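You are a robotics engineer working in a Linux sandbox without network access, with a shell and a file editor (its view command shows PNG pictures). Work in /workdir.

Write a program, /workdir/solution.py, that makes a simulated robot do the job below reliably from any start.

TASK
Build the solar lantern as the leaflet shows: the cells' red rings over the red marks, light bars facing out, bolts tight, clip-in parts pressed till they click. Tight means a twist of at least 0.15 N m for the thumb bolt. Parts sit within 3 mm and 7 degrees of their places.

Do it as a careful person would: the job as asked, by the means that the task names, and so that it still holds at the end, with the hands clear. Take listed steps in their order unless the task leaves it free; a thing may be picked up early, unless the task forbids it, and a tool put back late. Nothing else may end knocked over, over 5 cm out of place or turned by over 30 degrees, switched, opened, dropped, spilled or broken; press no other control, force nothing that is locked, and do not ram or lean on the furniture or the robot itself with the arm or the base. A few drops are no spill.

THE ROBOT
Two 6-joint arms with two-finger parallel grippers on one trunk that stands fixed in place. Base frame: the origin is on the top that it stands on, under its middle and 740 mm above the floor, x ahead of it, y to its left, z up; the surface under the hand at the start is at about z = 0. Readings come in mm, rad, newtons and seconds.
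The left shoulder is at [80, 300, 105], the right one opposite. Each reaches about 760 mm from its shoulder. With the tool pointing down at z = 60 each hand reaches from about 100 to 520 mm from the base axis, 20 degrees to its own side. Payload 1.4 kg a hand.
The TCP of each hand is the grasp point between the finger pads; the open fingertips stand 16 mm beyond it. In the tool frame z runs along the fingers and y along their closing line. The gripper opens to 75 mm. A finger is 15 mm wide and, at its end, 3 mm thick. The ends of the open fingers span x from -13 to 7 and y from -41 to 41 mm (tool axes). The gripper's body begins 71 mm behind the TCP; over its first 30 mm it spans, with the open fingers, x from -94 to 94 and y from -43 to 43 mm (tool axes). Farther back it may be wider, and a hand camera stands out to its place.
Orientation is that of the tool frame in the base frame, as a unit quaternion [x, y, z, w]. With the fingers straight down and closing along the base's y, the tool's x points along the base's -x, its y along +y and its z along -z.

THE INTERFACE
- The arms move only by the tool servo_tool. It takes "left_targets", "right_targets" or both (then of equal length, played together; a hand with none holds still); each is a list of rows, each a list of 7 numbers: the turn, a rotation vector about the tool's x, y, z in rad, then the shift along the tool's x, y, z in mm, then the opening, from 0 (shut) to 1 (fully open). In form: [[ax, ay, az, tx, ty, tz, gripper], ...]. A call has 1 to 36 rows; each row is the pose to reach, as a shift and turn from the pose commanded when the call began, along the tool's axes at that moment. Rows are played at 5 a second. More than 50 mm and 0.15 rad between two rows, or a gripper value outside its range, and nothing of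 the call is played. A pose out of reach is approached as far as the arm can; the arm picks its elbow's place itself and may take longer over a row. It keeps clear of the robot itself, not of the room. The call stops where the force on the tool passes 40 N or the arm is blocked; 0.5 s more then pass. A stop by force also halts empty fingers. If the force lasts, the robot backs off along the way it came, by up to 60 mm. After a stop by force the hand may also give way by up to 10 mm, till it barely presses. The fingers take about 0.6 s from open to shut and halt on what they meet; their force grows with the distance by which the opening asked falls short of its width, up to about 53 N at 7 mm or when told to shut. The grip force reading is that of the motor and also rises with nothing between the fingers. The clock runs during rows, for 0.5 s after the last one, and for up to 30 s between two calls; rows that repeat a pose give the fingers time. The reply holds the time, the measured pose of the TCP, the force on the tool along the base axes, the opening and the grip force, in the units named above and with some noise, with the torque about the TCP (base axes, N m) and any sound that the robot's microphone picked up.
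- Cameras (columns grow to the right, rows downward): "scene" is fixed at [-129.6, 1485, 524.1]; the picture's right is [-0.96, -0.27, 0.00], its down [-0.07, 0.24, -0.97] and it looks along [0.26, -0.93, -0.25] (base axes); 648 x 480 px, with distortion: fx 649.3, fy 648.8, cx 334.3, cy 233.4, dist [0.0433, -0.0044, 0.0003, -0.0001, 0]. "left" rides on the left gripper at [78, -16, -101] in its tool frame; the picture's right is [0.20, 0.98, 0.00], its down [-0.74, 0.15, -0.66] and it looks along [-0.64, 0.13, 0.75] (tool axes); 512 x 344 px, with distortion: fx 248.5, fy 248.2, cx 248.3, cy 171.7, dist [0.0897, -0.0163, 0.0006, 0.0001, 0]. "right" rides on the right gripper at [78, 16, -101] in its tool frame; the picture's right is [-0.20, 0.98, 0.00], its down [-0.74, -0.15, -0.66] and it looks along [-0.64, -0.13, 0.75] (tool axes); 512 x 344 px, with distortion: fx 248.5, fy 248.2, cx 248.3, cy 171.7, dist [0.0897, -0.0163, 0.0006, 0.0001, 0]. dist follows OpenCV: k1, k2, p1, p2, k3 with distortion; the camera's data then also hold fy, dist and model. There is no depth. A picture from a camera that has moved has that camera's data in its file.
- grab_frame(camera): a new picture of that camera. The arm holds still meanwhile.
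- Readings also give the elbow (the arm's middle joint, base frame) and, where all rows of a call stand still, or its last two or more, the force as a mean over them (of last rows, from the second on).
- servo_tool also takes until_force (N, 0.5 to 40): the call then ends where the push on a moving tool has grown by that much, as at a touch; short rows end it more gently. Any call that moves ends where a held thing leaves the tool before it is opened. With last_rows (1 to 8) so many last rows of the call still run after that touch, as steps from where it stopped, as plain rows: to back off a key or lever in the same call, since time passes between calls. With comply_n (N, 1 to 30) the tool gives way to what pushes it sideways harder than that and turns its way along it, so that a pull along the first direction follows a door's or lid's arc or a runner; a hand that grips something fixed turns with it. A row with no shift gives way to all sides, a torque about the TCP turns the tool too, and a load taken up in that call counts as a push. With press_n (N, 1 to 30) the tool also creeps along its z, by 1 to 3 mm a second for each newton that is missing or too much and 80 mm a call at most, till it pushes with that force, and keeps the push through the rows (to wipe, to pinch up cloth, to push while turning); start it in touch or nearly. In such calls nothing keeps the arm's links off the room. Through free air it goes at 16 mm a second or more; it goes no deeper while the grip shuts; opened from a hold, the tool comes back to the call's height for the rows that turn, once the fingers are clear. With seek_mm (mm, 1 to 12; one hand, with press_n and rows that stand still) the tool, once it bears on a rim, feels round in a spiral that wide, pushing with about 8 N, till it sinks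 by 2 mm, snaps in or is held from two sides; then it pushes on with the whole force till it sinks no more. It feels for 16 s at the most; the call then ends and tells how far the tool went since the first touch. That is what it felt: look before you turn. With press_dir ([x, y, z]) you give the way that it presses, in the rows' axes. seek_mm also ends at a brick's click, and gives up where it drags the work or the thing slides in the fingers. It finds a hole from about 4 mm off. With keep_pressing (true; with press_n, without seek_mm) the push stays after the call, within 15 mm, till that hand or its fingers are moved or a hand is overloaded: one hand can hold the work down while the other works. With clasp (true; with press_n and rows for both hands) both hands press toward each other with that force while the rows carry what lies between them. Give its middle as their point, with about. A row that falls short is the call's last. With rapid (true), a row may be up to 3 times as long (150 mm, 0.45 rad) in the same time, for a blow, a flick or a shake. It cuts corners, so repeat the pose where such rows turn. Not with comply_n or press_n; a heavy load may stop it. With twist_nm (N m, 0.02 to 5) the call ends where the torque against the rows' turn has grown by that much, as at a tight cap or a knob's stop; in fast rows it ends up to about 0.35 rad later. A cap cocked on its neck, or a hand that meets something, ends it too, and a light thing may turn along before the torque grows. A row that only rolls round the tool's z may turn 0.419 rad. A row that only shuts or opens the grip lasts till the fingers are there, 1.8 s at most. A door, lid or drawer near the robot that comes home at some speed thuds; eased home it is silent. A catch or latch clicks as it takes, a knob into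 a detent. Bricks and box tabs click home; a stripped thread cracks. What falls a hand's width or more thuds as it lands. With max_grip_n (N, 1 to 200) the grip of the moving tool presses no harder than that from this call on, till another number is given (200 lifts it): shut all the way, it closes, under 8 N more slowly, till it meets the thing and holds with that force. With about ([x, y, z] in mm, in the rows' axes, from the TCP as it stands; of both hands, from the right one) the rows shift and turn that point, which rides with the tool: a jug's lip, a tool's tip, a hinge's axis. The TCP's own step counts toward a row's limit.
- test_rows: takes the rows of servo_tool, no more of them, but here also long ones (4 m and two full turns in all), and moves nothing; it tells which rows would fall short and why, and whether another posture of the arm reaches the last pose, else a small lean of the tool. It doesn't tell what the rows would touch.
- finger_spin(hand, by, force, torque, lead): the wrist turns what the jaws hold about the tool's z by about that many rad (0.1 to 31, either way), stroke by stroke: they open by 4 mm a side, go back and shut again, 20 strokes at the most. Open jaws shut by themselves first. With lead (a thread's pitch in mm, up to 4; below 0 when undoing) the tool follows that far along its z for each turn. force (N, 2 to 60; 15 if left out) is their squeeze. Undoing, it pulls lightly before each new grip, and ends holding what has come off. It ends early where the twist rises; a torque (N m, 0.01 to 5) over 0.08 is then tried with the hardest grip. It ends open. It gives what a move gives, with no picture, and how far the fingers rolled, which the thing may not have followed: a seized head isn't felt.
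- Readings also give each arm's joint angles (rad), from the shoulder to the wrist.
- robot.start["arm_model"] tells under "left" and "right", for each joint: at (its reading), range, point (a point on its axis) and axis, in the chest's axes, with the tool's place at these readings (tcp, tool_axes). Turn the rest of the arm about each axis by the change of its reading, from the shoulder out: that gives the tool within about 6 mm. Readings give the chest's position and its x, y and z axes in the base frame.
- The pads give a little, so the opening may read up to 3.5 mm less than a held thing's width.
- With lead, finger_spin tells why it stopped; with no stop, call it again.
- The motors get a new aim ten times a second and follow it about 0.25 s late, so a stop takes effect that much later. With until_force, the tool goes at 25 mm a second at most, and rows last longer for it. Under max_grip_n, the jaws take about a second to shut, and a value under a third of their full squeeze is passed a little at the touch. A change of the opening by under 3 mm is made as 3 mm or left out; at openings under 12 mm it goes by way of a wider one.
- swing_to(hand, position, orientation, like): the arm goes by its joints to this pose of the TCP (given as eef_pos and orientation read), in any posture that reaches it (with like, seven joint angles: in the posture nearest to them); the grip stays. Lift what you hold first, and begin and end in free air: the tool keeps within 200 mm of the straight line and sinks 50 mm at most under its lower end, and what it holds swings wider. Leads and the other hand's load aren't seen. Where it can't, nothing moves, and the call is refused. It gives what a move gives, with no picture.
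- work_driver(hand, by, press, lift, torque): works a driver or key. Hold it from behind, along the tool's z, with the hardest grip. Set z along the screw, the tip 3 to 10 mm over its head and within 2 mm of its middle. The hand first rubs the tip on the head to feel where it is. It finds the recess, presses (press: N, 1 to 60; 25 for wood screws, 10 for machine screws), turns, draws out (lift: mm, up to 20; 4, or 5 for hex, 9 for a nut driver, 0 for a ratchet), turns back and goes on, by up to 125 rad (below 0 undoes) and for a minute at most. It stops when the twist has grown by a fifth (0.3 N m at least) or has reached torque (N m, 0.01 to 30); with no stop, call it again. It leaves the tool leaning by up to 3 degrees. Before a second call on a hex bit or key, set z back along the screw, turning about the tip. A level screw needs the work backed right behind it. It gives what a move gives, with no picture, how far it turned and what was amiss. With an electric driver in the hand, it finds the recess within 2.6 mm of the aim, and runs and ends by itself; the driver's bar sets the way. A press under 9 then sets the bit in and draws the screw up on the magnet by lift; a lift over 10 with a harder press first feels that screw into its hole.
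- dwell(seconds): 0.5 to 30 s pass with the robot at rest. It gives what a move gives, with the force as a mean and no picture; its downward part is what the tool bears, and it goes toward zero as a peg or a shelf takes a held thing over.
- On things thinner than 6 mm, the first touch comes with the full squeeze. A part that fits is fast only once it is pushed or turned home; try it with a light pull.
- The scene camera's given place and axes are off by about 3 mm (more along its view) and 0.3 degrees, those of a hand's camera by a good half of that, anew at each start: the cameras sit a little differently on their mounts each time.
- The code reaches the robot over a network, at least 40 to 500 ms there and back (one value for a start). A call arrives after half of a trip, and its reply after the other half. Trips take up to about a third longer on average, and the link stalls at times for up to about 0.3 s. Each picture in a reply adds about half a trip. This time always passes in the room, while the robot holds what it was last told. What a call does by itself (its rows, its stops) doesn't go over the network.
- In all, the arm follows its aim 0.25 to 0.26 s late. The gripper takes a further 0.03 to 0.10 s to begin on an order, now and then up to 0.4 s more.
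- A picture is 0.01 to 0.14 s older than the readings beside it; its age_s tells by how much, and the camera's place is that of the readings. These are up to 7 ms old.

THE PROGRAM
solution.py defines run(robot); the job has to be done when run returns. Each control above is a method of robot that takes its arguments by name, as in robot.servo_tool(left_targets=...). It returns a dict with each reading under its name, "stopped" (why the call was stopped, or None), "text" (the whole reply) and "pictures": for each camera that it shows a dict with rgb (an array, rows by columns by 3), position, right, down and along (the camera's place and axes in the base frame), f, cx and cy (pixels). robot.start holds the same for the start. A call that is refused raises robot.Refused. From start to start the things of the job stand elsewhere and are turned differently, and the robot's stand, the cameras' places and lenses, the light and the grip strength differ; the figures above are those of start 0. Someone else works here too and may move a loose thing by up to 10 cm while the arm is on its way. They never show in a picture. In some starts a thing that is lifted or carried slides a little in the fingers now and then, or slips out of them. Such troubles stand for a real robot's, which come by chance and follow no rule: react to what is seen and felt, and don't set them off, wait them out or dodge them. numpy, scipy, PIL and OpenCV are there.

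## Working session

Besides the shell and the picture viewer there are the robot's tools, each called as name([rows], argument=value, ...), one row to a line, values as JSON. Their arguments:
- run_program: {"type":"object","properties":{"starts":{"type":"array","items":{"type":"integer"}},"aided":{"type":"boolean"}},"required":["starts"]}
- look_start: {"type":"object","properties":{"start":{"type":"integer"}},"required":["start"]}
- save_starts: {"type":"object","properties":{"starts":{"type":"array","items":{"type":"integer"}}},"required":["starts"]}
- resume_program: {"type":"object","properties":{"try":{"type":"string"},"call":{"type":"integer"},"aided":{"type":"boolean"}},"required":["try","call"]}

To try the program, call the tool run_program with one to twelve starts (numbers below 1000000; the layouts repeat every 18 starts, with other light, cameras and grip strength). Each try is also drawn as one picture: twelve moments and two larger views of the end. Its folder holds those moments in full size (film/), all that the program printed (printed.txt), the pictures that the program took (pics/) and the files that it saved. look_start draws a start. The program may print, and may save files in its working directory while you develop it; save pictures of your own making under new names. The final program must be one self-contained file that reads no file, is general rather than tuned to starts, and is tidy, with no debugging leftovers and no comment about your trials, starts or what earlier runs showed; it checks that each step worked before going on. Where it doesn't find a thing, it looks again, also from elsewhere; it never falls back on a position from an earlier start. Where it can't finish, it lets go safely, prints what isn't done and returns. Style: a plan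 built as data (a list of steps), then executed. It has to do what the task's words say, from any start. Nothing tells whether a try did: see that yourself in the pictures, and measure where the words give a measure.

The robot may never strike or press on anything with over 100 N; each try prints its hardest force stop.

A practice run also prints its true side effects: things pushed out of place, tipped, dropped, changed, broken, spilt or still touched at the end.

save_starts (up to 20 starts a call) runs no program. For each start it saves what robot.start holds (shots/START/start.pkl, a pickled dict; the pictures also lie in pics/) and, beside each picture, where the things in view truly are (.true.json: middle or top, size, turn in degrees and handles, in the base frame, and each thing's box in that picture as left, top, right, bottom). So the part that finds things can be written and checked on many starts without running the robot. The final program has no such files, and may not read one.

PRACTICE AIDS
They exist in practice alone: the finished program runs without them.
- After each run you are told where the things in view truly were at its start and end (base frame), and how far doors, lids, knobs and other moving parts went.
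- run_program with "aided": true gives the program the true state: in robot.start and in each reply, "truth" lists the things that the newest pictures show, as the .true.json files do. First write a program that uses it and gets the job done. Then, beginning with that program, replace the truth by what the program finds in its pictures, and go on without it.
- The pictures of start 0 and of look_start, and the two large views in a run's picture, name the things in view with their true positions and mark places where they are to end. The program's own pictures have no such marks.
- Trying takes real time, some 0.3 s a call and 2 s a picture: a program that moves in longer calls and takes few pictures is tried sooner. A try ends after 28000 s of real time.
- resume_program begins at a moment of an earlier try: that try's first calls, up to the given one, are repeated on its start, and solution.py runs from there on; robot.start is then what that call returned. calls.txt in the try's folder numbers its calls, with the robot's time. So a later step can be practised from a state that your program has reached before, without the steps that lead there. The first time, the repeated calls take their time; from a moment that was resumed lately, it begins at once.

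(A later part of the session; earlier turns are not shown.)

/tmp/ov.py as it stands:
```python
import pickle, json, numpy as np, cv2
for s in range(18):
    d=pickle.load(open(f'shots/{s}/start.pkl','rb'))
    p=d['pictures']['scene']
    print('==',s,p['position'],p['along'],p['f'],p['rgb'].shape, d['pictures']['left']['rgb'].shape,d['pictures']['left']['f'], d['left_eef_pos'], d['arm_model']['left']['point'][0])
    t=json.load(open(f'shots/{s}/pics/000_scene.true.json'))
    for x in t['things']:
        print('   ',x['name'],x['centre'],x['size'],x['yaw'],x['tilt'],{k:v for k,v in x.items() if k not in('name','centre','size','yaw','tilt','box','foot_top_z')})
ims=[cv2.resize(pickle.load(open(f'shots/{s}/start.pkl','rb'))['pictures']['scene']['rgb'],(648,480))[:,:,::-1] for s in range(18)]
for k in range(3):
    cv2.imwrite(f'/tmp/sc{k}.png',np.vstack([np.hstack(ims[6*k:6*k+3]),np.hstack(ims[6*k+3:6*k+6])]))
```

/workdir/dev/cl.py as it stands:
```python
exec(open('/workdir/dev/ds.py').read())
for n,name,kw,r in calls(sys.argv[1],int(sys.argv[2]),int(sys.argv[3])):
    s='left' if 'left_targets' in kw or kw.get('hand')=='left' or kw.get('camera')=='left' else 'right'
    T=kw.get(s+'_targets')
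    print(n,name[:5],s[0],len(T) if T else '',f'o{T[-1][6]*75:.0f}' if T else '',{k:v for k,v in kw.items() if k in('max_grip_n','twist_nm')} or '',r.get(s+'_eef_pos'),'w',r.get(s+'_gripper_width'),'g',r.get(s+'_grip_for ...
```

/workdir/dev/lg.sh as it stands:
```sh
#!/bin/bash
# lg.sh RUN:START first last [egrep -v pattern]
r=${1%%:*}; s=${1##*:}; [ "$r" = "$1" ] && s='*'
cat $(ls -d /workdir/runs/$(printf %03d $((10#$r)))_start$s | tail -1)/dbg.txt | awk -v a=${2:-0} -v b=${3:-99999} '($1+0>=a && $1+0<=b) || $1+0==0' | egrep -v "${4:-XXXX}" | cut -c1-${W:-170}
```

View /workdir/runs/024_start12/film.png

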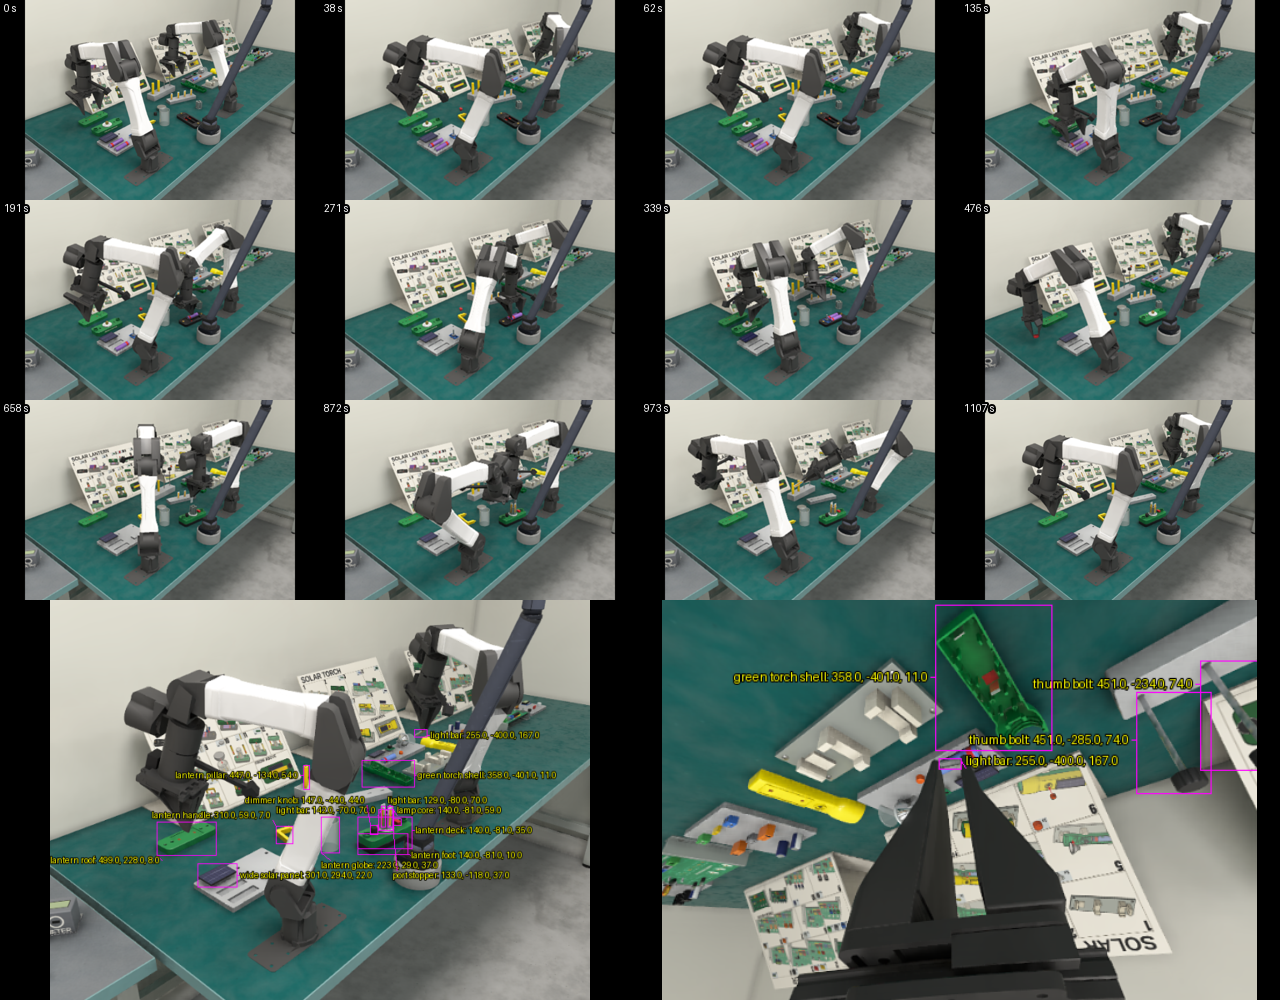

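```bash
cd /workdir && python3 dev/ov.py 024:12 413 441 6 260; python3 dev/cl.py 024:12 421 434 | cut -c1-200; cat src/50_arm.py
```

```text
421 servo r 3 o0  [146.7, -92.4, 130.5] w 10.9 g 53.1 [-1.5, 0.6, 0.9] 
422 servo r 2 o0  [145.0, -92.2, 130.2] w 10.9 g 52.8 [-1.2, -3.0, -3.0] 
423 servo r 6 o0  [145.4, -92.3, 122.6] w 10.9 g 53.3 [0.5, 1.9, 0.0] 
424 servo r 6 o0  [145.0, -91.9, 112.6] w 10.9 g 52.4 [-0.4, 0.4, 2.2] 
425 servo r 1 o0  [144.7, -91.8, 112.6] w 10.9 g 53.1 [0.7, 0.8, 1.6] 
426 servo r 4 o24 {'max_grip_n': 200} [144.8, -91.9, 112.6] w 15.3 g 0.0 [0.17, 0.32, 1.35] 
427 servo r 6 o24  [146.7, -95.5, 148.0] w 15.3 g 0.0 [-0.7, -0.6, -2.4] 
428 grab_ r    None w None g None None 
429 grab_ l    None w None g None None 
430 servo r 9 o0  [190.7, -165.2, 79.0] w 10.7 g 53.2 [-0.1, 0.5, 1.6] 
431 grab_ r    None w None g None None 
432 servo l 7 o0  [261.6, -2.5, 164.3] w 0.0 g 41.3 [0.5, -0.7, 2.0] 
433 grab_ l    None w None g None None 
434 servo r 12 o0  [92.7, -119.8, 141.4] w 10.7 g 52.7 [2.6, -0.3, 2.2] 
# ---------------------------------------------------------------- driving an arm

FULL_OPENING = 75.0
DOWN = rot_y(180)
REAL_JOINTS = [0, 1, 3, 4, 5, 6]
STIFFNESS = np.array([80, 80, 80, 10, 10, 10]) * 1000.0  # N mm per rad
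FRICTION_LAG = np.array([0.25, 0.55, 0.42, 0.35, 0.4, 0.3]) * DEG
WANDER = spread_of(0.7, 0.7, 0.7, 0.17, 0.17, 0.17)


class Setback(Exception):
    """Something went wrong that another try may put right."""


def camera_pose(data):
    left, _, right = np.linalg.svd(np.column_stack([data['right'], data['down'], data['along']]))
    return pose(left @ right, data['position'])


class Arm:
    """One arm. Its joints are springs with friction, so the aim is led past the place that is wanted."""

    def __init__(self, robot, belief, side):
        self.robot, self.side, self.sign = robot, side, -1 if side == 'left' else 1
        model = robot.start['arm_model'][side]
        self.base = shift(*model['point'][0][:2])
        self.joints = self.aim = np.array(model['at'])[REAL_JOINTS]
        self.lens = Lens(robot.start['pictures'][side])
        self.stand = Frame(belief, None, self.base, spread_of(10, 10, 4, 0.4, 0.4, 0.01))
        self.linkage = Linkage(belief, self.stand, self.sign)
        self.hand = Frame(belief, self.linkage, np.eye(4), WANDER)
        mount = inv(self.read_pose(self.joints)) @ camera_pose(robot.start['pictures'][side])
        self.camera = Frame(belief, self.hand, mount, spread_of(1.5, 1.5, 2.6, 0.15, 0.15, 0.15))
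        self.linkage.set(self.joints)
        self.lag = np.array([FRICTION_LAG, -FRICTION_LAG])
        self.opening = self.width = self.held_width = FULL_OPENING
        self.adrift = True
        self.held = self.other = self.move = self.hold = None
        self.force = np.zeros(3)
        self.clicks = self.chances = 0

    def read_pose(self, joints):
        """The tool's pose as the robot itself reckons it."""
        return self.base @ link_poses(self.sign, joints)[-1]

    def links_at(self, joints):
        return [self.stand.local @ link for link in link_poses(self.sign, joints + self.linkage.bend(joints))]

    def pose_at(self, joints):
        return self.links_at(joints)[-1] @ self.hand.local

    def link_balls(self, joints):
        links = self.links_at(joints)
        return np.concatenate([carried(links[link], [ball]) for link, *ball in LINK_BALLS], -2)

    def balls(self, joints, opening):
        return np.concatenate([self.link_balls(joints), carried(self.pose_at(joints), hand_balls(self.sign, opening))], -2)

    def joints_for(self, tools):
        true = solve_joints(self.sign, inv(self.stand.local) @ tools @ inv(self.hand.local))
        return true - self.linkage.bend(true - self.linkage.errors[:6])

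    def settle(self, joints=None):
        """Tells the belief where the arm is; the farther it went, the less is known of its local error."""
        joints = self.joints if joints is None else joints
        if joints is self.linkage.settled is self.linkage.joints:
            return
        share = np.exp(-0.5 * (norm(joints - self.linkage.settled) / 0.5) ** 2)
        self.hand.local = step_of(share * twist_of(self.hand.local))
        self.hand.fade(share)
        self.hand.loosen((1 - share ** 2) * WANDER)
        self.linkage.settled = joints
        self.linkage.set(joints)

    def take_reading(self, reply):
        joints = np.array(reply[self.side + '_joint angles'])[REAL_JOINTS]
        told = pose(Rotation.from_quat(reply[self.side + '_orientation']).as_matrix(), reply[self.side + '_eef_pos'])
        weight = 1 / np.array([0.06, 0.06, 0.06, 0.0006, 0.0006, 0.0006])
        screws = joint_screws(self.sign, joints) * weight[:, None]
        miss = twist_of(inv(self.read_pose(joints)) @ told) * weight
        self.joints = joints + np.linalg.solve(screws.T @ screws + np.eye(6) / 0.0003 ** 2, screws.T @ miss)
        self.linkage.set(self.joints)
        self.width = reply[self.side + '_gripper_width']
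        self.force = np.array(reply.get(self.side + '_mean force') or reply[self.side + '_contact_force'])

    def order(self, control, **arguments):
        """Makes a call that moves this arm."""
        reply = getattr(self.robot, control)(**arguments)
        for arm in (self, self.other):
            if arm.side + '_joint angles' in reply:
                arm.take_reading(reply)
        self.clicks += bool(re.search('heard.*(snap|click)', reply['text']))
        if reply['stopped'] or re.search('out of reach|short of|fell short', reply['text']):
            for arm in (self, self.other):
                arm.aim, arm.adrift = arm.joints, True
        if self.held and (self.width < max(self.held_width - 4, 0.4 * self.held_width) or 'left the tool' in reply['text']):
            self.give_up()
        return reply

    def give_up(self):
        """What has slipped out and come to rest may still stand between the fingers."""
        part, self.held = self.held, None
        part.lose()
        self.grip(0)
        if self.width > 0.8:
            self.grip(self.width + 16)
            self.slide_to(self.hand.pose() @ shift(z=-self.move.back), 10)
        raise Setback(f'the {part.kind} slipped out of the fingers')

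    def play(self, aims, opening=None, **options):
        """Commands the joints through these aims, five a second. Tells whether all were played."""
        self.opening = self.opening if opening is None else float(np.clip(opening, 0, FULL_OPENING))
        rows, last = [], self.aim
        for aim in aims:
            step = twist_of(inv(self.read_pose(last)) @ self.read_pose(aim))
            count = 1 + int(max(norm(step[:3]) / 46, norm(step[3:]) / 0.14))
            rows += list(np.linspace(last, aim, count + 1)[1:])
            last = aim
        for first in range(0, len(rows), 36):
            part = np.array(rows[first:first + 36])
            steps = [twist_of(step) for step in inv(self.read_pose(self.aim)) @ self.read_pose(part)]
            targets = [[*step[3:].tolist(), *step[:3].tolist(), self.opening / FULL_OPENING] for step in steps]
            self.aim = aim = part[-1]
            self.order('servo_tool', **{self.side + '_targets': targets}, **options)
            if self.aim is not aim:
                return False
        return True

    def anchor(self):
        """Makes the commanded pose known again, in free air."""
        tool = self.read_pose(self.joints)
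        joints = self.joints
        try:
            self.order('swing_to', hand=self.side, position=tool[:3, 3].tolist(), like=np.insert(joints, 2, 0).tolist(),
                       orientation=Rotation.from_matrix(tool[:3, :3]).as_quat().tolist())
        except self.robot.Refused:
            return
        self.aim, self.adrift = joints, False

    def led(self, path):
        """The aims that make the joints follow a path in spite of their friction."""
        aims, place, aim = [], self.joints, self.aim
        for joints in path:
            moving = np.abs(joints - place) > 0.02 * DEG
            aim = np.where(moving, joints + np.where(joints > place, *self.lag), aim)
            place = np.where(moving, joints, place)
            aims.append(aim)
        return aims

    def follow(self, path, opening=None, free=True, **options):
        """Goes through these joint readings. In free air it learns how far the joints lag."""
        travel = path[-1] - ([self.joints] + list(path))[max(0, len(path) - 4)]
        aims = self.led(path)
        done = self.play(aims + aims[-1:], opening, **options)
        if done and free and np.abs(self.aim - self.joints).max() > 1.6 * DEG:
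            self.adrift = True
        elif done and free:
            rows = np.array([travel > 0.5 * DEG, travel < -0.5 * DEG])
            self.lag = self.lag + 0.5 * rows * np.clip(self.aim - self.joints - self.lag, -0.5 * DEG, 0.5 * DEG)
        return done

    def joint_line(self, corners, pace=34.0):
        """Rows along straight lines in joint space, about pace mm apart and shorter at the end."""
        path = []
        for start, end in zip(corners, corners[1:]):
            tools = self.read_pose(np.linspace(start, end, 9))
            steps = np.array([twist_of(inv(a) @ b) for a, b in zip(tools, tools[1:])])
            length = 8 * max(norm(steps[:, :3]).max(), 300 * norm(steps[:, 3:]).max())
            path += list(np.linspace(start, end, 2 + int(length / pace))[1:])
        return eased(corners[0], path)

    def straight_line(self, start, end, pace):
        """Rows along a straight line between two tool poses."""
        step = twist_of(inv(start) @ end)
        count = 1 + int(max(norm(step[:3]), 300 * norm(step[3:])) / pace)
        return list(self.joints_for(np.array([blend(start, end, (k + 1) / count) for k in range(count)])))

    def slide_to(self, tool, pace=15.0, **more):
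        path = [joints for joints in self.straight_line(self.hand.pose(), tool, pace) if joint_room(joints) > -0.025]
        return bool(path) and self.follow(eased(self.joints, path), **more)

    def home_on(self, tool, within=0.7, tries=3):
        """Creeps up to a pose in free air."""
        for _ in range(tries):
            miss = self.joints_for(tool) - self.joints
            if not norm(self.hand.pose()[:3, 3] - tool[:3, 3]) > within or not np.isfinite(miss).all():
                break
            against = miss * (self.aim - self.joints) < 0
            across = np.where(miss > 0, *self.lag) * 0.8 - (self.aim - self.joints)
            step = miss + across * against * (np.abs(miss) > 0.06 * DEG)
            self.play([self.aim + 0.6 * step, self.aim + step])

    def give(self, joints, force, point):
        """How far the joints' springs must be wound up to push with a force at a point in the tool's frame."""
        push = force @ self.pose_at(joints)[:3, :3]
        return joint_screws(self.sign, joints).T @ np.r_[push, np.cross(point, push)] / STIFFNESS

    def grip(self, opening, force=200):
        self.play([self.aim] * 4, opening, max_grip_n=force)


def eased(start, path):
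    before = ([start] + path)[-2]
    return path[:-1] + [before + share * (path[-1] - before) for share in (0.7, 1.0)]
```

View /tmp/a.png

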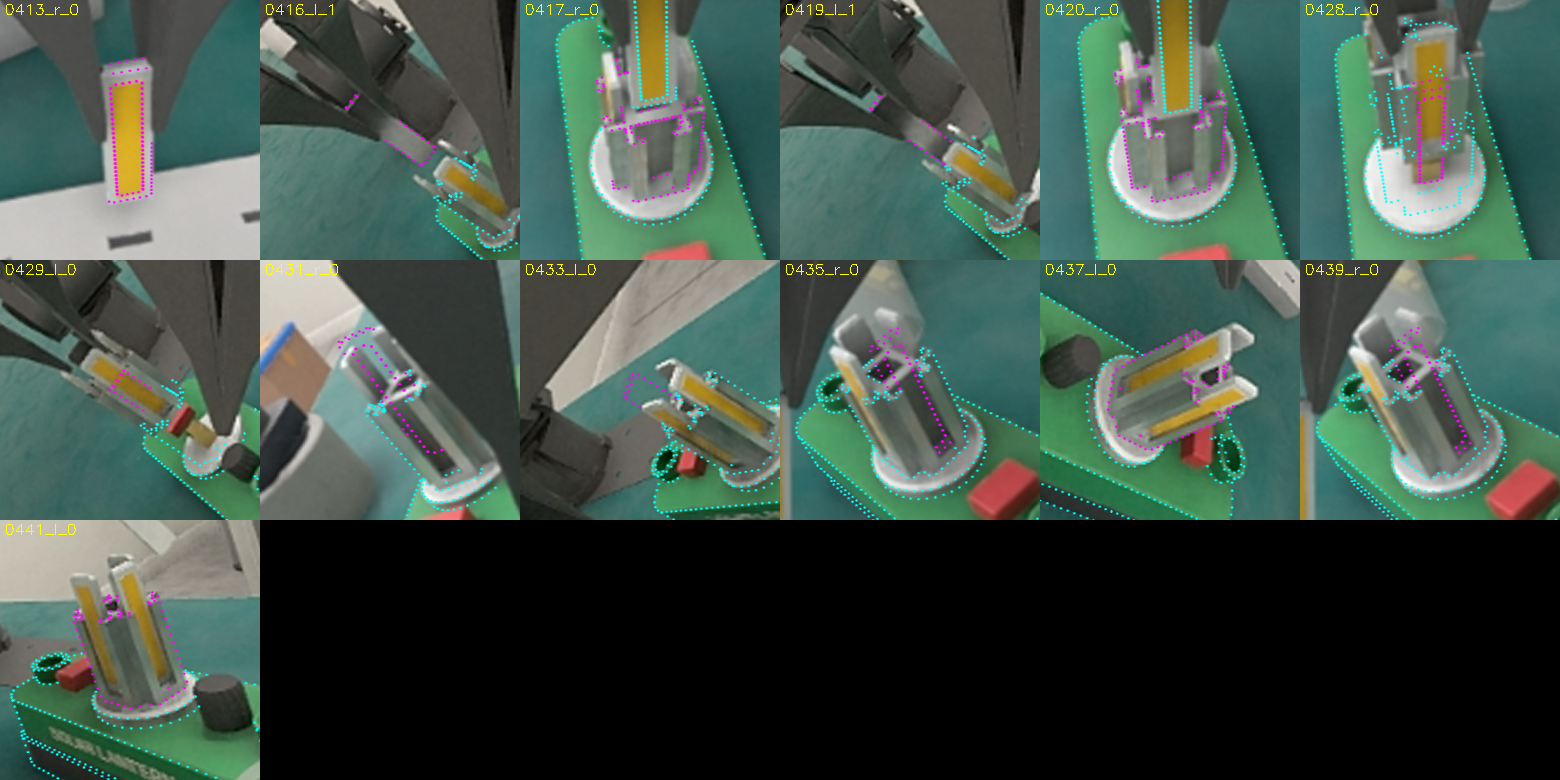

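```bash
cd /workdir && grep -n "find\|LOCATE" runs/024_start13/dbg.txt | cut -c1-150 | head -30; W=170 dev/lg.sh 024:13 720 800 | tail -12; cat dev/raw.py; ls runs/024_start13/pics | tail -14
```

```text
1:34 find deck True true [376.0, 469.0, 20.0] yaw -92.0 tilt 0 (belief [370. 473.4 19.5] -91) on foot [-182.  79.4  20. ]
2:34 find foot True true [275.0, 298.0, 10.0] yaw -97.0 tilt 0 (belief [273.2 308.4 10. ] -95)
3:34 find roof True true [453.0, 442.0, 8.0] yaw -92.0 tilt 0 (belief [450.2 451.4  8. ] 89) on foot [-164.6 159.1  8. ]
4:34 find tray True no truth
5:34 find pillar rack True no truth
6:34 find bar rack True no truth
7:34 find handle False 
8:34 find disc True true [130.0, -29.0, 9.0] yaw -23.0 tilt 0 (belief [129.4 -21.8  8.5] 0) on foot [342.2 -104.1  9. ]
9:34 find globe True true [171.0, 207.0, 37.0] yaw -83.0 tilt 0 (belief [169.6 216.6 37. ] 8) on foot [103. -92.1 37. ]
10:34 find core True true [141.0, 108.0, 19.0] yaw -8.0 tilt 0 (belief [140.6 117.1 19. ] -8) on foot [204.9 -109.8  19. ]
11:34 find stopper True no truth
12:34 find knob True true [174.0, 357.0, 8.0] yaw 76.0 tilt 0 (belief [169.2 368.  7.5] 1) on foot [-46.3 -107.4  8. ]
17:34 LOCATE handle None no truth
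117:227 LOCATE stopper [179.7 31.1  6.9] true [182.0, 25.0, 7.0] yaw -30.0 tilt 0 (belief [179.7 31.1  6.9] 150) on foot [282.3 -59.  7. ]
118:229 find stopper True true [182.0, 25.0, 7.0] yaw -30.0 tilt 0 (belief [181.9 26.9  6.9] 151) on foot [282.3 -59.  7. ]
407:755 LOCATE handle None no truth
741 release [-0.1 0.  5.6 -0.3 -0.1 -0.2]
745 see l foot 0.59; deck 0.80 [-1.3 -0.2 0.  0.1 0. -0.2]; roof 0.65; panel 0.86
746 see r foot 0.59 [1.1 0.2 0.  0.  0. -0.3]; deck 0.68; roof 0.60; panel 0.51
746 misfit [0.20 1.03]  no truth
746 poke 22
753 # heard: snap
754 push 22 [-0.2 -0.1 -1.4]
755 STATE before handle t=1511 cpu=192
755 STATE recover t=1511 cpu=192
755 LOCATE handle None no truth
775 TROUBLE the handle is not to be found
777 STATE end t=1548 cpu=201
exec(open('/workdir/dev/ds.py').read())
ims=[]
for n,im in rawpics(sys.argv[1],int(sys.argv[2]),int(sys.argv[3])):
    z=float(sys.argv[5]) if len(sys.argv)>5 else 1; im=cv2.resize((255*(im/255)**(1/1.3)).astype(np.uint8),None,fx=z,fy=z,interpolation=cv2.INTER_CUBIC); cv2.putText(im,str(n),(4,14),0,0.5,(0,255,255),1); ims.append(im)
sheet(ims,int(sys.argv[4]) if len(sys.argv)>4 else 3)
816_right.json
816_right.png
818_left.json
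818_left.png
820_left.json
820_left.png
822_right.json
822_right.png
824_right.json
824_right.png
826_left.json
826_left.png
829_left.json
829_left.png
```

```bash
cd /workdir && python3 dev/raw.py 024:13 755 777 4 0.7; cat dev/ds.py; cat src/57_clutter.py src/35_parts.py
```

```text
exec(open('/workdir/dev/all.py').read())
@functools.cache
def picmap(d):
    calls=[c[0] for c in pickle.load(open(d+'/log.pkl','rb')) if c[1]=='grab_frame']
    files=sorted((f for f in glob.glob(d+'/pics/*.png') if not f.split('/')[-1].startswith('000')),key=lambda f:int(f.split('/')[-1].split('_')[0]))
    return dict(zip(calls[::-1],files[::-1]))
def rawpics(run,a,b): return [(n,cv2.imread(f)[::-1,::-1].copy()) for n,f in sorted(picmap(rundir(run)).items()) if a<=n<=b]
def calls(run,a,b): return [c for c in pickle.load(open(rundir(run)+'/log.pkl','rb')) if a<=c[0]<=b]
class Shot:
    def __init__(s,f):
        s.name=f.split('/')[-3][:3]+':'+f.split('/')[-1][:-4]; d=s.d=pickle.load(open(f,'rb')); fo,c,di=d['lens']
        rgb=np.load(f[:-3]+'npz')['rgb'] if 'pic' not in d else cv2.imread(picmap(f.rsplit('/',2)[0])[d['pic']])[...,::-1]
        s.picture=Picture(dict(rgb=rgb,f=fo[0],fy=fo[1],cx=c[0],cy=c[1],dist=di)); s.cam=d['cam']
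        for shape,place in hand_shapes(d['hand'],d['width']): s.picture.hidden|=s.picture.silhouette(shape,inv(s.cam)@place,2)
        s.k=next((i for i,t in enumerate(d['things']) if np.allclose(t[1],d['last']) and t[2]),None); s.kind=d['things'][s.k][0] if s.k is not None else None
    def scene(s,k=None,place=None):
        k=s.k if k is None else k; T=s.d['things']; sh=lambda kind:foot_shape([(14.4,-11.1),(14.4,11.1)]) if kind=='foot' else SHAPES[kind]
        return [(sh(T[k][0]),T[k][1] if place is None else place)]+[(sh(t[0]),t[1]) for i,t in enumerate(T) if i!=k]+hand_shapes(s.d['hand'],s.d['width'])+hand_shapes(*s.d['other'])
    def side(s,size=200,k=None,place=None,tag=''):
        sc=s.scene(k,place); pic=s.picture; P=pic.project(apply(inv(s.cam)@sc[0][1],sc[0][0].skin)); c=(P.min(0)+P.max(0))/2; h=(P.max(0)-P.min(0)).max()/2+8
        g=np.linspace(h,-h,size); px=np.stack(np.meshgrid(g,g),-1)+c
        real=lookup(pic.rgb,px,cv2.INTER_CUBIC); col=trace(sc,s.cam[:3,3],pic.rays(px)@s.cam[:3,:3].T)[1].reshape(size,size,3)
        im=np.clip(np.vstack([real,col])[...,::-1],0,255).astype(np.uint8).copy(); cv2.putText(im,s.name[4:]+tag,(2,12),0,0.45,(0,255,255),1); return im
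def shots(run,a=0,b=9999,kinds=None,tags=None):
    out=[]
    for f in sorted(glob.glob(rundir(run)+'/ov/*.pkl')):
        n=f.split('/')[-1][:-4]
        if a<=int(n[:4])<=b and (not tags or n.split('_')[2] in tags):
            d=pickle.load(open(f,'rb'))
            if kinds and not any(t[0] in kinds and t[2] and np.allclose(t[1],d['last']) for t in d['things']): continue
            s=Shot(f)
            if s.kind and s.picture.shows(s.picture.project(apply(inv(s.cam)@d['last'],SHAPES[s.kind].middle))): out.append(s)
    return out
if sys.argv[0].endswith('ds.py') and len(sys.argv)>3:
    S=shots(sys.argv[1],int(sys.argv[2]),int(sys.argv[3]),sys.argv[4].split(',') if len(sys.argv)>4 else None)
    sheet([s.side(int(sys.argv[6]) if len(sys.argv)>6 else 230) for s in S],int(sys.argv[5]) if len(sys.argv)>5 else 7)
def refit(s,doubt,k=None,place=None,dice=np.random.default_rng(0)):
    sc=s.scene(k,place); t=Stub(); t.shape=sc[0][0]; t.pose=lambda:sc[0][1]
    o=Outline(s.picture,s.cam,sc,3.0)
    if len(o)<10: return None,0,0
    tw,m=rough_fit(o,inv(s.cam)@sc[0][1],doubt+Eyes.slack(t,s.cam,1.5),dice)
    f=fine_fit(s.picture,s.cam,sc,sc[0][1]@step_of(tw),9*doubt+Eyes.slack(t,s.cam,8))
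    if f is None: return None,0,0
    sc[0]=sc[0][0],f.place
    return f,likeness(s.picture,s.cam,sc,(1,.7,.45)),m
def edges(s,place=None,k=None,size=400,pad=12,box=None):
    sc=s.scene(k,place); o=Outline(s.picture,s.cam,sc,3.0); P=o.pixels if box is None else s.picture.project(apply(inv(s.cam)@sc[0][1],box))
    c=(P.min(0)+P.max(0))/2; h=(P.max(0)-P.min(0)).max()/2+pad; z=size/(2*h); M=np.array([[-z,0,size/2+z*c[0]],[0,-z,size/2+z*c[1]]])
    im=cv2.warpAffine((255*(s.picture.rgb[...,::-1]/255)**(1/1.4)).astype(np.uint8),M,(size,size),flags=cv2.INTER_CUBIC)
    for p in o.pixels@M[:,:2].T+M[:,2]: cv2.circle(im,tuple(int(v) for v in np.rint(p*16)),12,(255,0,255),-1,cv2.LINE_AA,4)
    cv2.putText(im,s.name,(2,12),0,0.45,(0,255,255),1); return im
# ---------------------------------------------------------------- what else stands on the bench

CELL = 8.0
GRID_LOW, GRID_SIZE = np.array([-60.0, -700.0, 0.0]), (108, 205, 42)
LEAFLET_SLOPE = 2.6


class Clutter:
    """Space is taken to be filled over every spot that no picture shows as bare bench or as part of the kit."""

    def __init__(self):
        self.notes = []
        self.distances = self.bare = None

    def note(self, view, things):
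        picture, camera = view.picture, view.camera()
        kit = picture.hidden.astype(np.uint8)
        for ball in view.other_arm:
            ahead = apply(inv(camera), ball[:3])
            if ahead[2] > 0.4 * norm(ahead):
                size = 1.1 * ball[3] * picture.focal[0] * norm(ahead) / ahead[2] ** 2
                cv2.circle(kit, tuple(picture.project(ahead).astype(int).tolist()), int(size), 1, -1)
        kit = kit > 0
        for thing in things:
            if thing.known:
                kit |= picture.silhouette(thing.shape, inv(camera) @ thing.pose(), 5)
        bench = cv2.erode(picture.painted('table').astype(np.uint8), np.ones((3, 3)))
        _, patches, stats, _ = cv2.connectedComponentsWithStats(cv2.morphologyEx(bench, cv2.MORPH_OPEN, np.ones((5, 5))))
        bench = (patches > 0) & (stats[patches, cv2.CC_STAT_AREA] > 900)
        near_bench = cv2.dilate(bench.astype(np.uint8), np.ones((7, 7))) > 0
        paper = picture.rgb.min(2) > 165
        classes = np.select([bench, kit | near_bench, paper], [1, 0, 3], 2).astype(np.uint8)
        self.notes.append((view.arm, view.joints, classes))
        self.distances = None

    def excuse(self, thing):
        """What the pictures show at the place of a thing that has now been found is no clutter."""
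        for arm, joints, classes in self.notes:
            seen = inv(arm.pose_at(joints) @ arm.camera.local) @ thing.pose()
            classes[arm.lens.silhouette(thing.shape, seen, 5) & (classes > 1)] = 0
        self.distances = None

    def sights(self, points):
        """For each point, how often it was seen against nothing known, the bench, some thing and paper."""
        counts = np.zeros((len(points), 4))
        for arm, joints, classes in self.notes:
            ahead = apply(inv(arm.pose_at(joints) @ arm.camera.local), points)
            rows = np.flatnonzero((ahead[:, 2] > 0.55 * norm(ahead)) & (norm(ahead) < 800))
            pixels = arm.lens.project(ahead[rows])
            counts[rows, arm.lens.at(classes, pixels) * arm.lens.shows(pixels)] += 1
        return counts

    def rebuild(self):
        cells = GRID_LOW + CELL * np.moveaxis(np.indices(GRID_SIZE), 0, -1)
        _, bench, other, paper = self.sights(cells[:, :, 0].reshape(-1, 3)).T.reshape(4, *GRID_SIZE[:2])
        taken = ((bench == 0) & (other + paper > 0)).astype(np.uint8)
        taken = cv2.morphologyEx(taken, cv2.MORPH_OPEN, np.ones((2, 2)), anchor=(0, 0)) & taken
        white = cv2.blur(paper * taken, (21, 15)) > 0.25 * cv2.blur((paper + other) * taken, (21, 15))
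        white &= cv2.erode(cv2.dilate(cv2.erode(taken, np.ones((15, 15))), np.ones((27, 27))), np.ones((3, 3))) > 0
        rows = np.arange(GRID_SIZE[0])[:, None]
        behind = CELL * (rows - np.maximum.accumulate(np.where(taken, -1, rows), 0))
        heights = np.where(white, LEAFLET_SLOPE * behind, 70) * taken
        filled = cells[..., 2] < heights[..., None]
        filled[filled] = self.sights(cells[filled])[:, 1] == 0
        self.distances = distance_transform_edt(~filled, CELL).astype(np.float32) - CELL / 2
        self.bare, self.heights = bench > 0, (filled * cells[..., 2]).max(2)

    def distance(self, points):
        if self.distances is None:
            self.rebuild()
        return map_coordinates(self.distances, ((points - GRID_LOW) / CELL).T, order=1, mode='nearest')

    def is_bare(self, points):
        """Whether the bench has been seen under each point."""
        self.distance(points[:1])
        return map_coordinates(self.bare * 1.0, ((points - GRID_LOW)[:, :2] / CELL).T, order=0) > 0
# ---------------------------------------------------------------- the kit

def foot_shape(marks=()):
    """The foot; marks are the x and y of its red marks."""
    pockets = [Prism('black', 67.6, 19.1, 5.7, 20, x=CELL_X, y=y, light=0.75) for y in CELL_YS]
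    pockets.append(Prism('black', 23.6, 41.6, 12.2, 20, x=38, light=0.85))
    return Shape(
        Prism('black', 140, 56, 0, 15, 12.2, holes=pockets),
        *[rod('brass', 11, 15, 20, x=x, holes=[rod('dark', 6, 10, 25, x=x)]) for x in BOLT_XS],
        *[Prism('steel', 1, 8, 5.7, 15.2, x=CELL_X + end, y=y) for y in CELL_YS for end in (-33.5, 33.5)],
        *[Prism('red', 13.5, 16.3, 1, 5.9, x=x, y=y) for x, y in marks])


def deck_shape():
    holes = [Prism('grey', 5.8, 13.4, 13.5, 30, x=-38, light=0.4), rod('dark', 7.4, -1, 30, x=38)]
    holes += [rod('green', 5.8, -1, 30, x=x, light=0.25) for x in BOLT_XS]
    return Shape(
        Prism('green', 140, 56, 0, 20.4, 12.4, holes=holes),
        rod('white', 42.3, 20.4, 24.7), Prism('brass', 9.7, 9.7, 24.7, 39),
        *[rod('green', 19, 20.4, 28.1, x=x, holes=[rod('green', 14.6, 10, 40, x=x, light=0.6)]) for x in BOLT_XS])


def core_shape():
    slots = [Prism('alloy', 18.4, 5.6, 0, 38, y=11.9, frame=rot_z(side),
                   holes=[Prism('alloy', 15.1, 3.9, 2, 39, y=11.05, frame=rot_z(side), light=0.8),
                          Prism('alloy', 8.7, 6, 2, 39, y=15, frame=rot_z(side), light=0.8)])
             for side in range(0, 360, 90)]
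    return Shape(Prism('alloy', 18.3, 18.3, 0, 38, holes=[Prism('dark', 10.3, 10.3, -1, 39, light=3)]), *slots)


def roof_shape():
    holes = [Prism('green', 67.4, 45.1, 14.4, 20, light=0.85)]
    holes += [rod('green', 7.7, -1, 20, x=x, light=0.25) for x in (-42, 42)]
    holes += [rod('green', 6, -1, 20, x=x, light=0.25) for x in BOLT_XS]
    return Shape(Prism('green', 140, 56, 0, 16, 12, holes=holes),
                 *[Prism('copper', 6.5, 8.5, 13, 14.5, x=x) for x in (-22, 22)])


def handle_shape():
    flat = rot_x(90)
    gaps = [Prism('yellow', 71.6, 50.3, -20, 20, 2, y=5.15, frame=flat), Prism('yellow', 120, 30, -30, 0)]
    return Shape(Prism('yellow', 94.4, 59.8, -6.1, 6.1, 8.2, y=9.9, frame=flat, holes=gaps),
                 *[rod('yellow', 7, -7.6, 0, x=x) for x in (-42, 42)])


def tray_shape():
    holes = [Prism('dark', 67.8, 18.7, 7, 20, x=-52.3, y=y, light=3) for y in (-44.6, -8.4)]
    holes += [rod('dark', 7.8, 3, 20, x=x, y=38.5, light=3) for x in (2.3, 86.3)]
    holes.append(Prism('dark', 6, 13.5, 3, 20, x=72.5, y=-31.8, light=3))
    return Shape(Prism('tray', 192.6, 128.5, 0, 12.6, 4, holes=holes))


CELL_X, CELL_YS, MARK_OFFSET, BOLT_XS = -10.2, (-11.1, 11.1), 24.6, (-60, 60)
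SHAPES = {
    'foot': foot_shape(),
    'cell': Shape(rod('purple', 18.4, -32.5, 32.5, frame=rot_y(90)), rod('red', 18.5, 18.2, 27, frame=rot_y(90))),
    'board': Shape(Prism('blue', 22, 40, 0, 2), Prism('steel', 13, 13, 2, 10, light=1.15), rod('steel', 5.9, 10, 34),
                   *[Prism('black', 7, 7, 2, 3.3, x=-4 * side, y=13 * side) for side in (-1, 1)]),
    'deck': deck_shape(),
    'stopper': Shape(Prism('red', 11.6, 19.8, 6, 13.8), Prism('red', 5.6, 12.8, 0, 6)),
    'knob': Shape(rod('black', 15.4, 0, 15)),
    'core': core_shape(),
    'bar': Shape(Prism('steel', 12, 3, 0, 52), Prism('amber', 7.2, 0.2, 3, 48.3, y=-1.5)),
    'globe': Shape(rod('glass', 49.2, 0, 74, holes=[rod('glass', 43.4, -1, 75)])),
    'disc': Shape(rod('steel', 49, 9, 17), rod('steel', 38, 0, 9)),
    'pillar': Shape(rod('yellow', 14, 0, 88, holes=[rod('yellow', 6, -1, 90, light=0.3)])),
    'roof': roof_shape(),
    'bolt': Shape(rod('black', 22, 127.8, 140), rod('shank', 5, 0, 127.8)),
    'panel': Shape(Prism('navy', 66, 44, 0, 3.8)),
    'handle': handle_shape(),
    'tray': tray_shape(),
    'bar rack': Shape(Prism('grey', 170.4, 44, 0, 17.6, 3)),
    'pillar rack': Shape(Prism('grey', 192.6, 56, 0, 31.6, 3)),
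}

SEATS = {  # where the parts are kept in their holders
    'tray': [('cell', shift(-52.3, -44.8, 16.4)), ('cell', shift(-52.3, -8.6, 16.4) @ rot_z(180)),
             ('board', shift(24, -32, 20.4)), ('panel', shift(-52.3, 38.4, 20))],
    'bar rack': [('bar', shift(x, 0, 3)) for x in (-63, -21, 21, 63)],
    'pillar rack': [('pillar', shift(-75, 0, 10)), ('pillar', shift(-27, 0, 10)),
                    ('bolt', shift(24, 0, 4)), ('bolt', shift(76, 0, 4))],
}
SPARE_SEATS = {'handle': shift(44.3, 38.5, 12.6), 'stopper': shift(72.5, -31.8, 6.8)}  # in the tray
FACES = {'bar': -EY, 'panel': EZ}  # the telling side of flat parts
UPRIGHT, OVER, ON_SIDE, ON_END = np.eye(4), rot_x(180), rot_x(90), rot_y(90)

# How a kind is found: its telling colour, the place and area (mm2) of that colour, in how many turns about z
# it looks the same (0: it is round), and the ways in which it can lie on the bench, the usual one first.
Looks = namedtuple('Looks', 'paint spot area turns rests')
LOOKS = {
    'deck': Looks('green', (0, 0, 15), 6500, 1, [UPRIGHT, OVER]),
    'foot': Looks('black', (0, 0, 12), 6500, 1, [UPRIGHT]),
    'roof': Looks('green', (0, 0, 12), 7000, 2, [UPRIGHT, OVER]),
    'tray': Looks('purple', (-52.3, -26.7, 18), 900, 1, [UPRIGHT]),
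    'pillar rack': Looks('yellow', (-51, 0, 65), 750, 1, [UPRIGHT]),
    'bar rack': Looks('grey', (0, 0, 14), 6000, 1, [UPRIGHT]),
    'handle': Looks('yellow', (0, 0, 26), 2000, 2, [ON_SIDE]),
    'disc': Looks('grey', (0, 0, 16), 1500, 0, [UPRIGHT, OVER]),
    'globe': Looks('glass', (0, 0, 37), 2500, 0, [UPRIGHT, ON_END]),
    'core': Looks('grey', (0, 0, 28), 350, 4, [UPRIGHT, ON_END]),
    'stopper': Looks('red', (0, 0, 8), 300, 2, [ON_END, OVER, UPRIGHT, ON_SIDE]),
    'knob': Looks('black', (0, 0, 8), 260, 0, [UPRIGHT, ON_END]),
    'cell': Looks('purple', (-7, 0, 0), 900, 1, [UPRIGHT]),
    'board': Looks('blue', (0, 0, 2), 400, 2, [UPRIGHT]),
    'bar': Looks('yellow', (0, 0, 26), 300, 1, [rot_x(-90), ON_SIDE]),
    'pillar': Looks('yellow', (0, 0, 44), 1100, 0, [ON_END, UPRIGHT]),
    'bolt': Looks('black', (0, 0, 134), 330, 0, [rot_y(86.3)]),
    'panel': Looks('navy', (0, 0, 3), 2200, 2, [UPRIGHT]),
}
```

View /tmp/a.png

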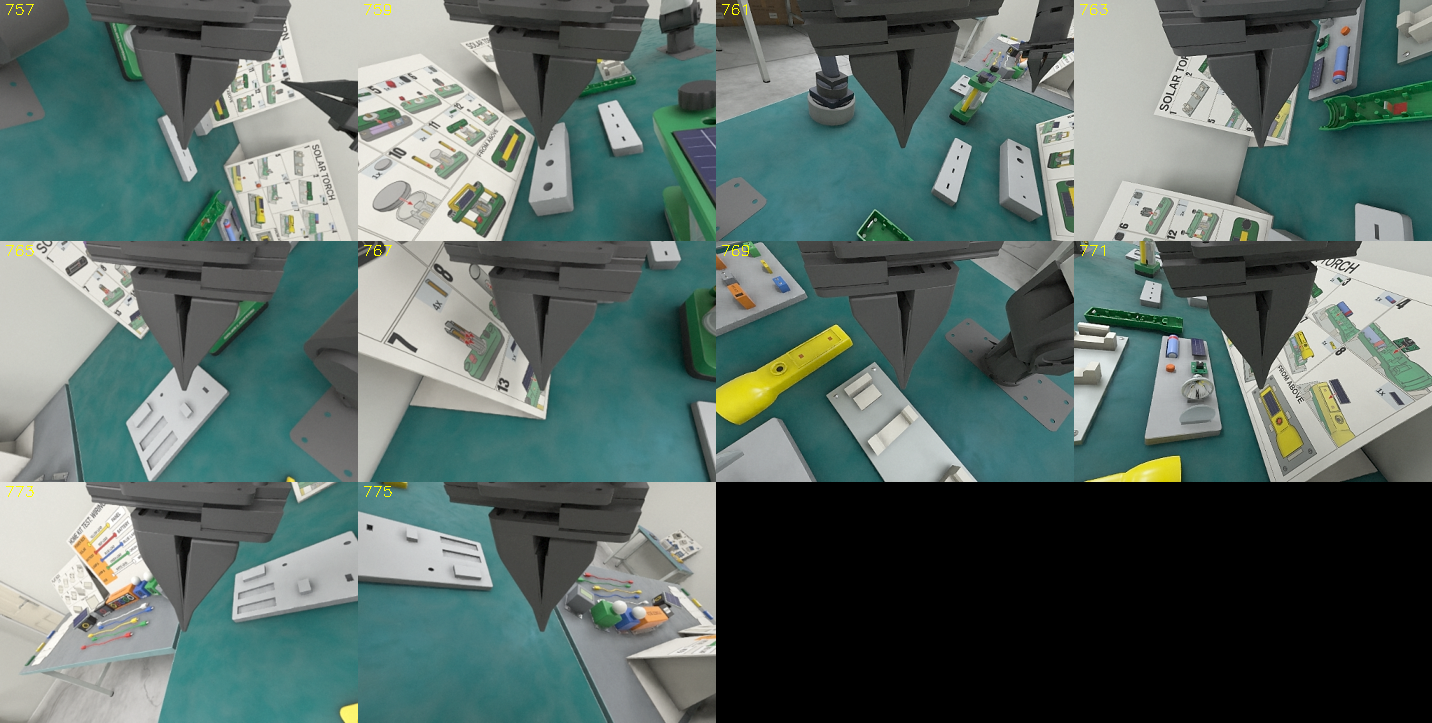

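```bash
cd /workdir && W=170 dev/lg.sh 024:14 795 810 | tail -12; ls runs/024_start14/st | tail -3; ls runs/024_start16/st | tail -3; W=170 dev/lg.sh 024:16 730 810 | tail -12; cat src/40_kinematics.py
```

```text
803 push 22 [0.6 -1.3 -1.4]
804 STATE before handle t=1603 cpu=225
804 relay handle
804 NO RELAY
804 relay handle
804 NO RELAY
804 relay handle
804 NO RELAY
804 relay handle
804 NO RELAY
804 TROUBLE no hand can bring the handle to its place
805 STATE end t=1622 cpu=240
0742.pkl
0804.pkl
0805.pkl
0698.pkl
0742.pkl
0743.pkl
741 push 22 [0. -0.4 -1.3]
742 STATE before handle t=1568 cpu=192
742 relay handle
742 NO RELAY
742 relay handle
742 NO RELAY
742 relay handle
742 NO RELAY
742 relay handle
742 NO RELAY
742 TROUBLE no hand can bring the handle to its place
743 STATE end t=1585 cpu=204
# ---------------------------------------------------------------- the arms' build

JOINT_LOW = np.array([-2.583, -1.536, 0.035, -1.536, 0.035, -2.059])
JOINT_HIGH = np.array([3.019, 2.059, 3.054, 1.536, 3.107, 2.059])
JOINT_KEEP = np.array([0.1, 0.1, 0.42, 0.03, 0.25, 0.04])
UPPER_ARM, FOREARM, WRIST = 264.0, np.array([245.0, 0.0, 60.0]), 74.0
STRAIGHT_ELBOW = np.arctan2(FOREARM[2], FOREARM[0])
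TIP = 16.5
FINGER = np.array([  # z, far x, near x, inner y, outer y
    (TIP, -5, 6, 0, 2.6), (0, -19, 7, 0, 6.5), (-35, -52, 9.5, 0.4, 15.5), (-55, -92, 11, 0.9, 23), (-71, -92, 12, 1, 23)])
FINGER_EDGE = np.array([(7.95, 0, 12.66), (7.95, 1.64, 12.66), (8.16, 6.28, -14), (8.14, 20.9, -49.1)])  # the camera's side


def spin(axis, angles):
    """Turns about the axis 0, 1 or 2, as an array of poses."""
    out = np.zeros(np.shape(angles) + (4, 4))
    a, b = (axis + 1) % 3, (axis + 2) % 3
    out[..., axis, axis] = out[..., 3, 3] = 1
    out[..., a, a] = out[..., b, b] = np.cos(angles)
    out[..., b, a] = np.sin(angles)
    out[..., a, b] = -out[..., b, a]
    return out


def link_poses(sign, joints):
    """The six links and the tool in the frame of the arm's stand. The sign is -1 for the left arm."""
    q = np.moveaxis(joints, -1, 0)
    steps = (shift(0, 0, 105) @ spin(2, sign * q[0]), shift(20) @ spin(1, q[1]),
             shift(0, 0, UPPER_ARM) @ spin(1, q[2] - np.pi / 2), shift(*FOREARM) @ spin(1, q[3]),
             shift(WRIST) @ spin(2, sign * (np.pi / 2 - q[4])), spin(0, sign * q[5]), shift(166.3, 0, -44) @ rot_y(90))
    return list(itertools.accumulate(steps, np.matmul))


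def joint_screws(sign, joints):
    """The twist of the tool, in its own axes, for a turn of each joint."""
    *links, tool = link_poses(sign, joints)
    axes = (sign * EZ, EY, EY, EY, -sign * EZ, sign * EX)
    return np.array([adjoint(inv(tool) @ link)[:, 3:] @ axis for link, axis in zip(links, axes)]).T


def solve_joints(sign, tools):
    """The joints for tool poses in the frame of the arm's stand; NaN where there are none."""
    wrist = tools[..., :3, :] @ (-44, 0, -166.3, 1) - (0, 0, 105)
    swivel = np.arctan2(wrist[..., 1], wrist[..., 0])
    rest = spin(2, -swivel) @ tools
    side = np.arcsin(np.clip(rest[..., 1, 2], -1, 1))
    pitch = (np.arctan2(-rest[..., 2, 2], rest[..., 0, 2]) + 2) % (2 * np.pi) - 2
    rest = spin(2, -side) @ spin(1, -pitch) @ rest
    out = norm(wrist[..., :2]) - 20 - WRIST * np.cos(pitch)
    up = wrist[..., 2] + WRIST * np.sin(pitch)
    fore = norm(FOREARM)
    cosine = (out ** 2 + up ** 2 - UPPER_ARM ** 2 - fore ** 2) / (2 * UPPER_ARM * fore)
    bend = np.arccos(np.where(np.abs(cosine) < 0.995, cosine, np.nan))
    shoulder = np.arctan2(out, up) - np.arctan2(fore * np.sin(bend), UPPER_ARM + fore * cosine)
    elbow = bend + STRAIGHT_ELBOW
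    return np.stack([sign * swivel, shoulder, elbow, pitch - shoulder - elbow + np.pi / 2, np.pi / 2 - sign * side,
                     sign * np.arctan2(rest[..., 2, 1], rest[..., 1, 1])], -1)


def joint_room(joints):
    """How far the joints are from the ends of their useful range, in rad."""
    room = (np.minimum(joints - JOINT_LOW, JOINT_HIGH - joints) - JOINT_KEEP).min(-1)
    stretch = 0.22 * (joints[..., 2] - STRAIGHT_ELBOW) ** 2 - 0.01
    return np.nan_to_num(np.minimum(room, stretch), nan=-9.0)


def finger_shape():
    """The finger on the tool's +y side when shut, a little larger than it is, and the rail it runs on."""
    grown = FINGER + (0, -0.7, 0.7, -0.4, 0.7)
    grown[0, 0] += 0.7
    return [[(x, y, cut[0]) for cut in pair for x in cut[1:3] for y in cut[3:]] for pair in zip(grown, grown[1:])]


def finger_balls():
    """Balls (x, y, z, radius) that fill the finger on the tool's +y side when shut."""
    balls, z = [], TIP - 1.3
    while z > -71:
        far, near, inner, outer = (np.interp(-z, -FINGER[:, 0], FINGER[:, k]) for k in range(1, 5))
        radius = (outer - inner) / 2
        pitch = max(3.0, 1.2 * radius)
        xs = np.linspace(far + radius, near - 0.8 * radius, int((near - far) / pitch) + 1)
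        balls += [(x, inner + radius, z, radius) for x in xs]
        z -= pitch
    for z in (-12, -24, -35, -45, -55, -66):
        far, near, inner, outer = (np.interp(-z, -FINGER[:, 0], FINGER[:, k]) for k in range(1, 5))
        balls += [(far, inner + 1, z, 1), (far, outer, z, 1), (near, outer, z, 1)]
    return np.array(balls)


def hand_balls(sign, opening):
    """Balls that fill the fingers, the gripper's body and the camera, in the tool's frame; for one opening or many."""
    body = [(x, y, -86, 20) for x in (-74, -53, -31, -10) for y in (-28, 0, 28)]
    body += [(x, y, z, 1) for x in (-94, 10) for y in (-43, 0, 43) for z in (-71, -101)]
    body += [(-44, 0, z, 38) for z in (-115, -140, -165)]
    body += [(x, sign * (x + 44) / 8, -116, 12) for x in (0, 18, 36, 54)] + [(84, 16 * sign, -108, 21)]
    finger = padded(FINGER_BALLS) + np.asarray(opening)[..., None, None] * (0, 0.5, 0, 0)
    body = np.broadcast_to(padded(np.array(body, float)), finger.shape[:-2] + (len(body), 4))
    return np.concatenate([finger, finger * (1, -1, 1, 1), body], -2)


def padded(balls):
    """The farther from the fingers' ends, the less surely the hand's place is known."""
    return balls + np.clip(0.035 * (norm(balls[:, :3] - TIP * EZ) - 35), 0, 4)[:, None] * (0, 0, 0, 1)


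FINGER_BALLS = finger_balls()
FINGERS = [Shape(*[Hull('finger', np.array(points) * (1, side, 1)) for points in finger_shape()]) for side in (-1, 1)]
RAIL = Shape(Prism('finger', 106, 130, -101, -66, x=-39))
LINK_BALLS = [  # link, then x, y, z and radius in its frame
    *[(0, 0, 0, z, 52) for z in (-70, -35, 0)], *[(1, 0, 0, z, 45) for z in range(45, 280, 44)],
    *[(2, x, 0, 60, 40) for x in range(40, 250, 41)], (3, 40, 0, 0, 40), (3, 74, 0, 0, 40), (3, 74, 0, 40, 36)]
```

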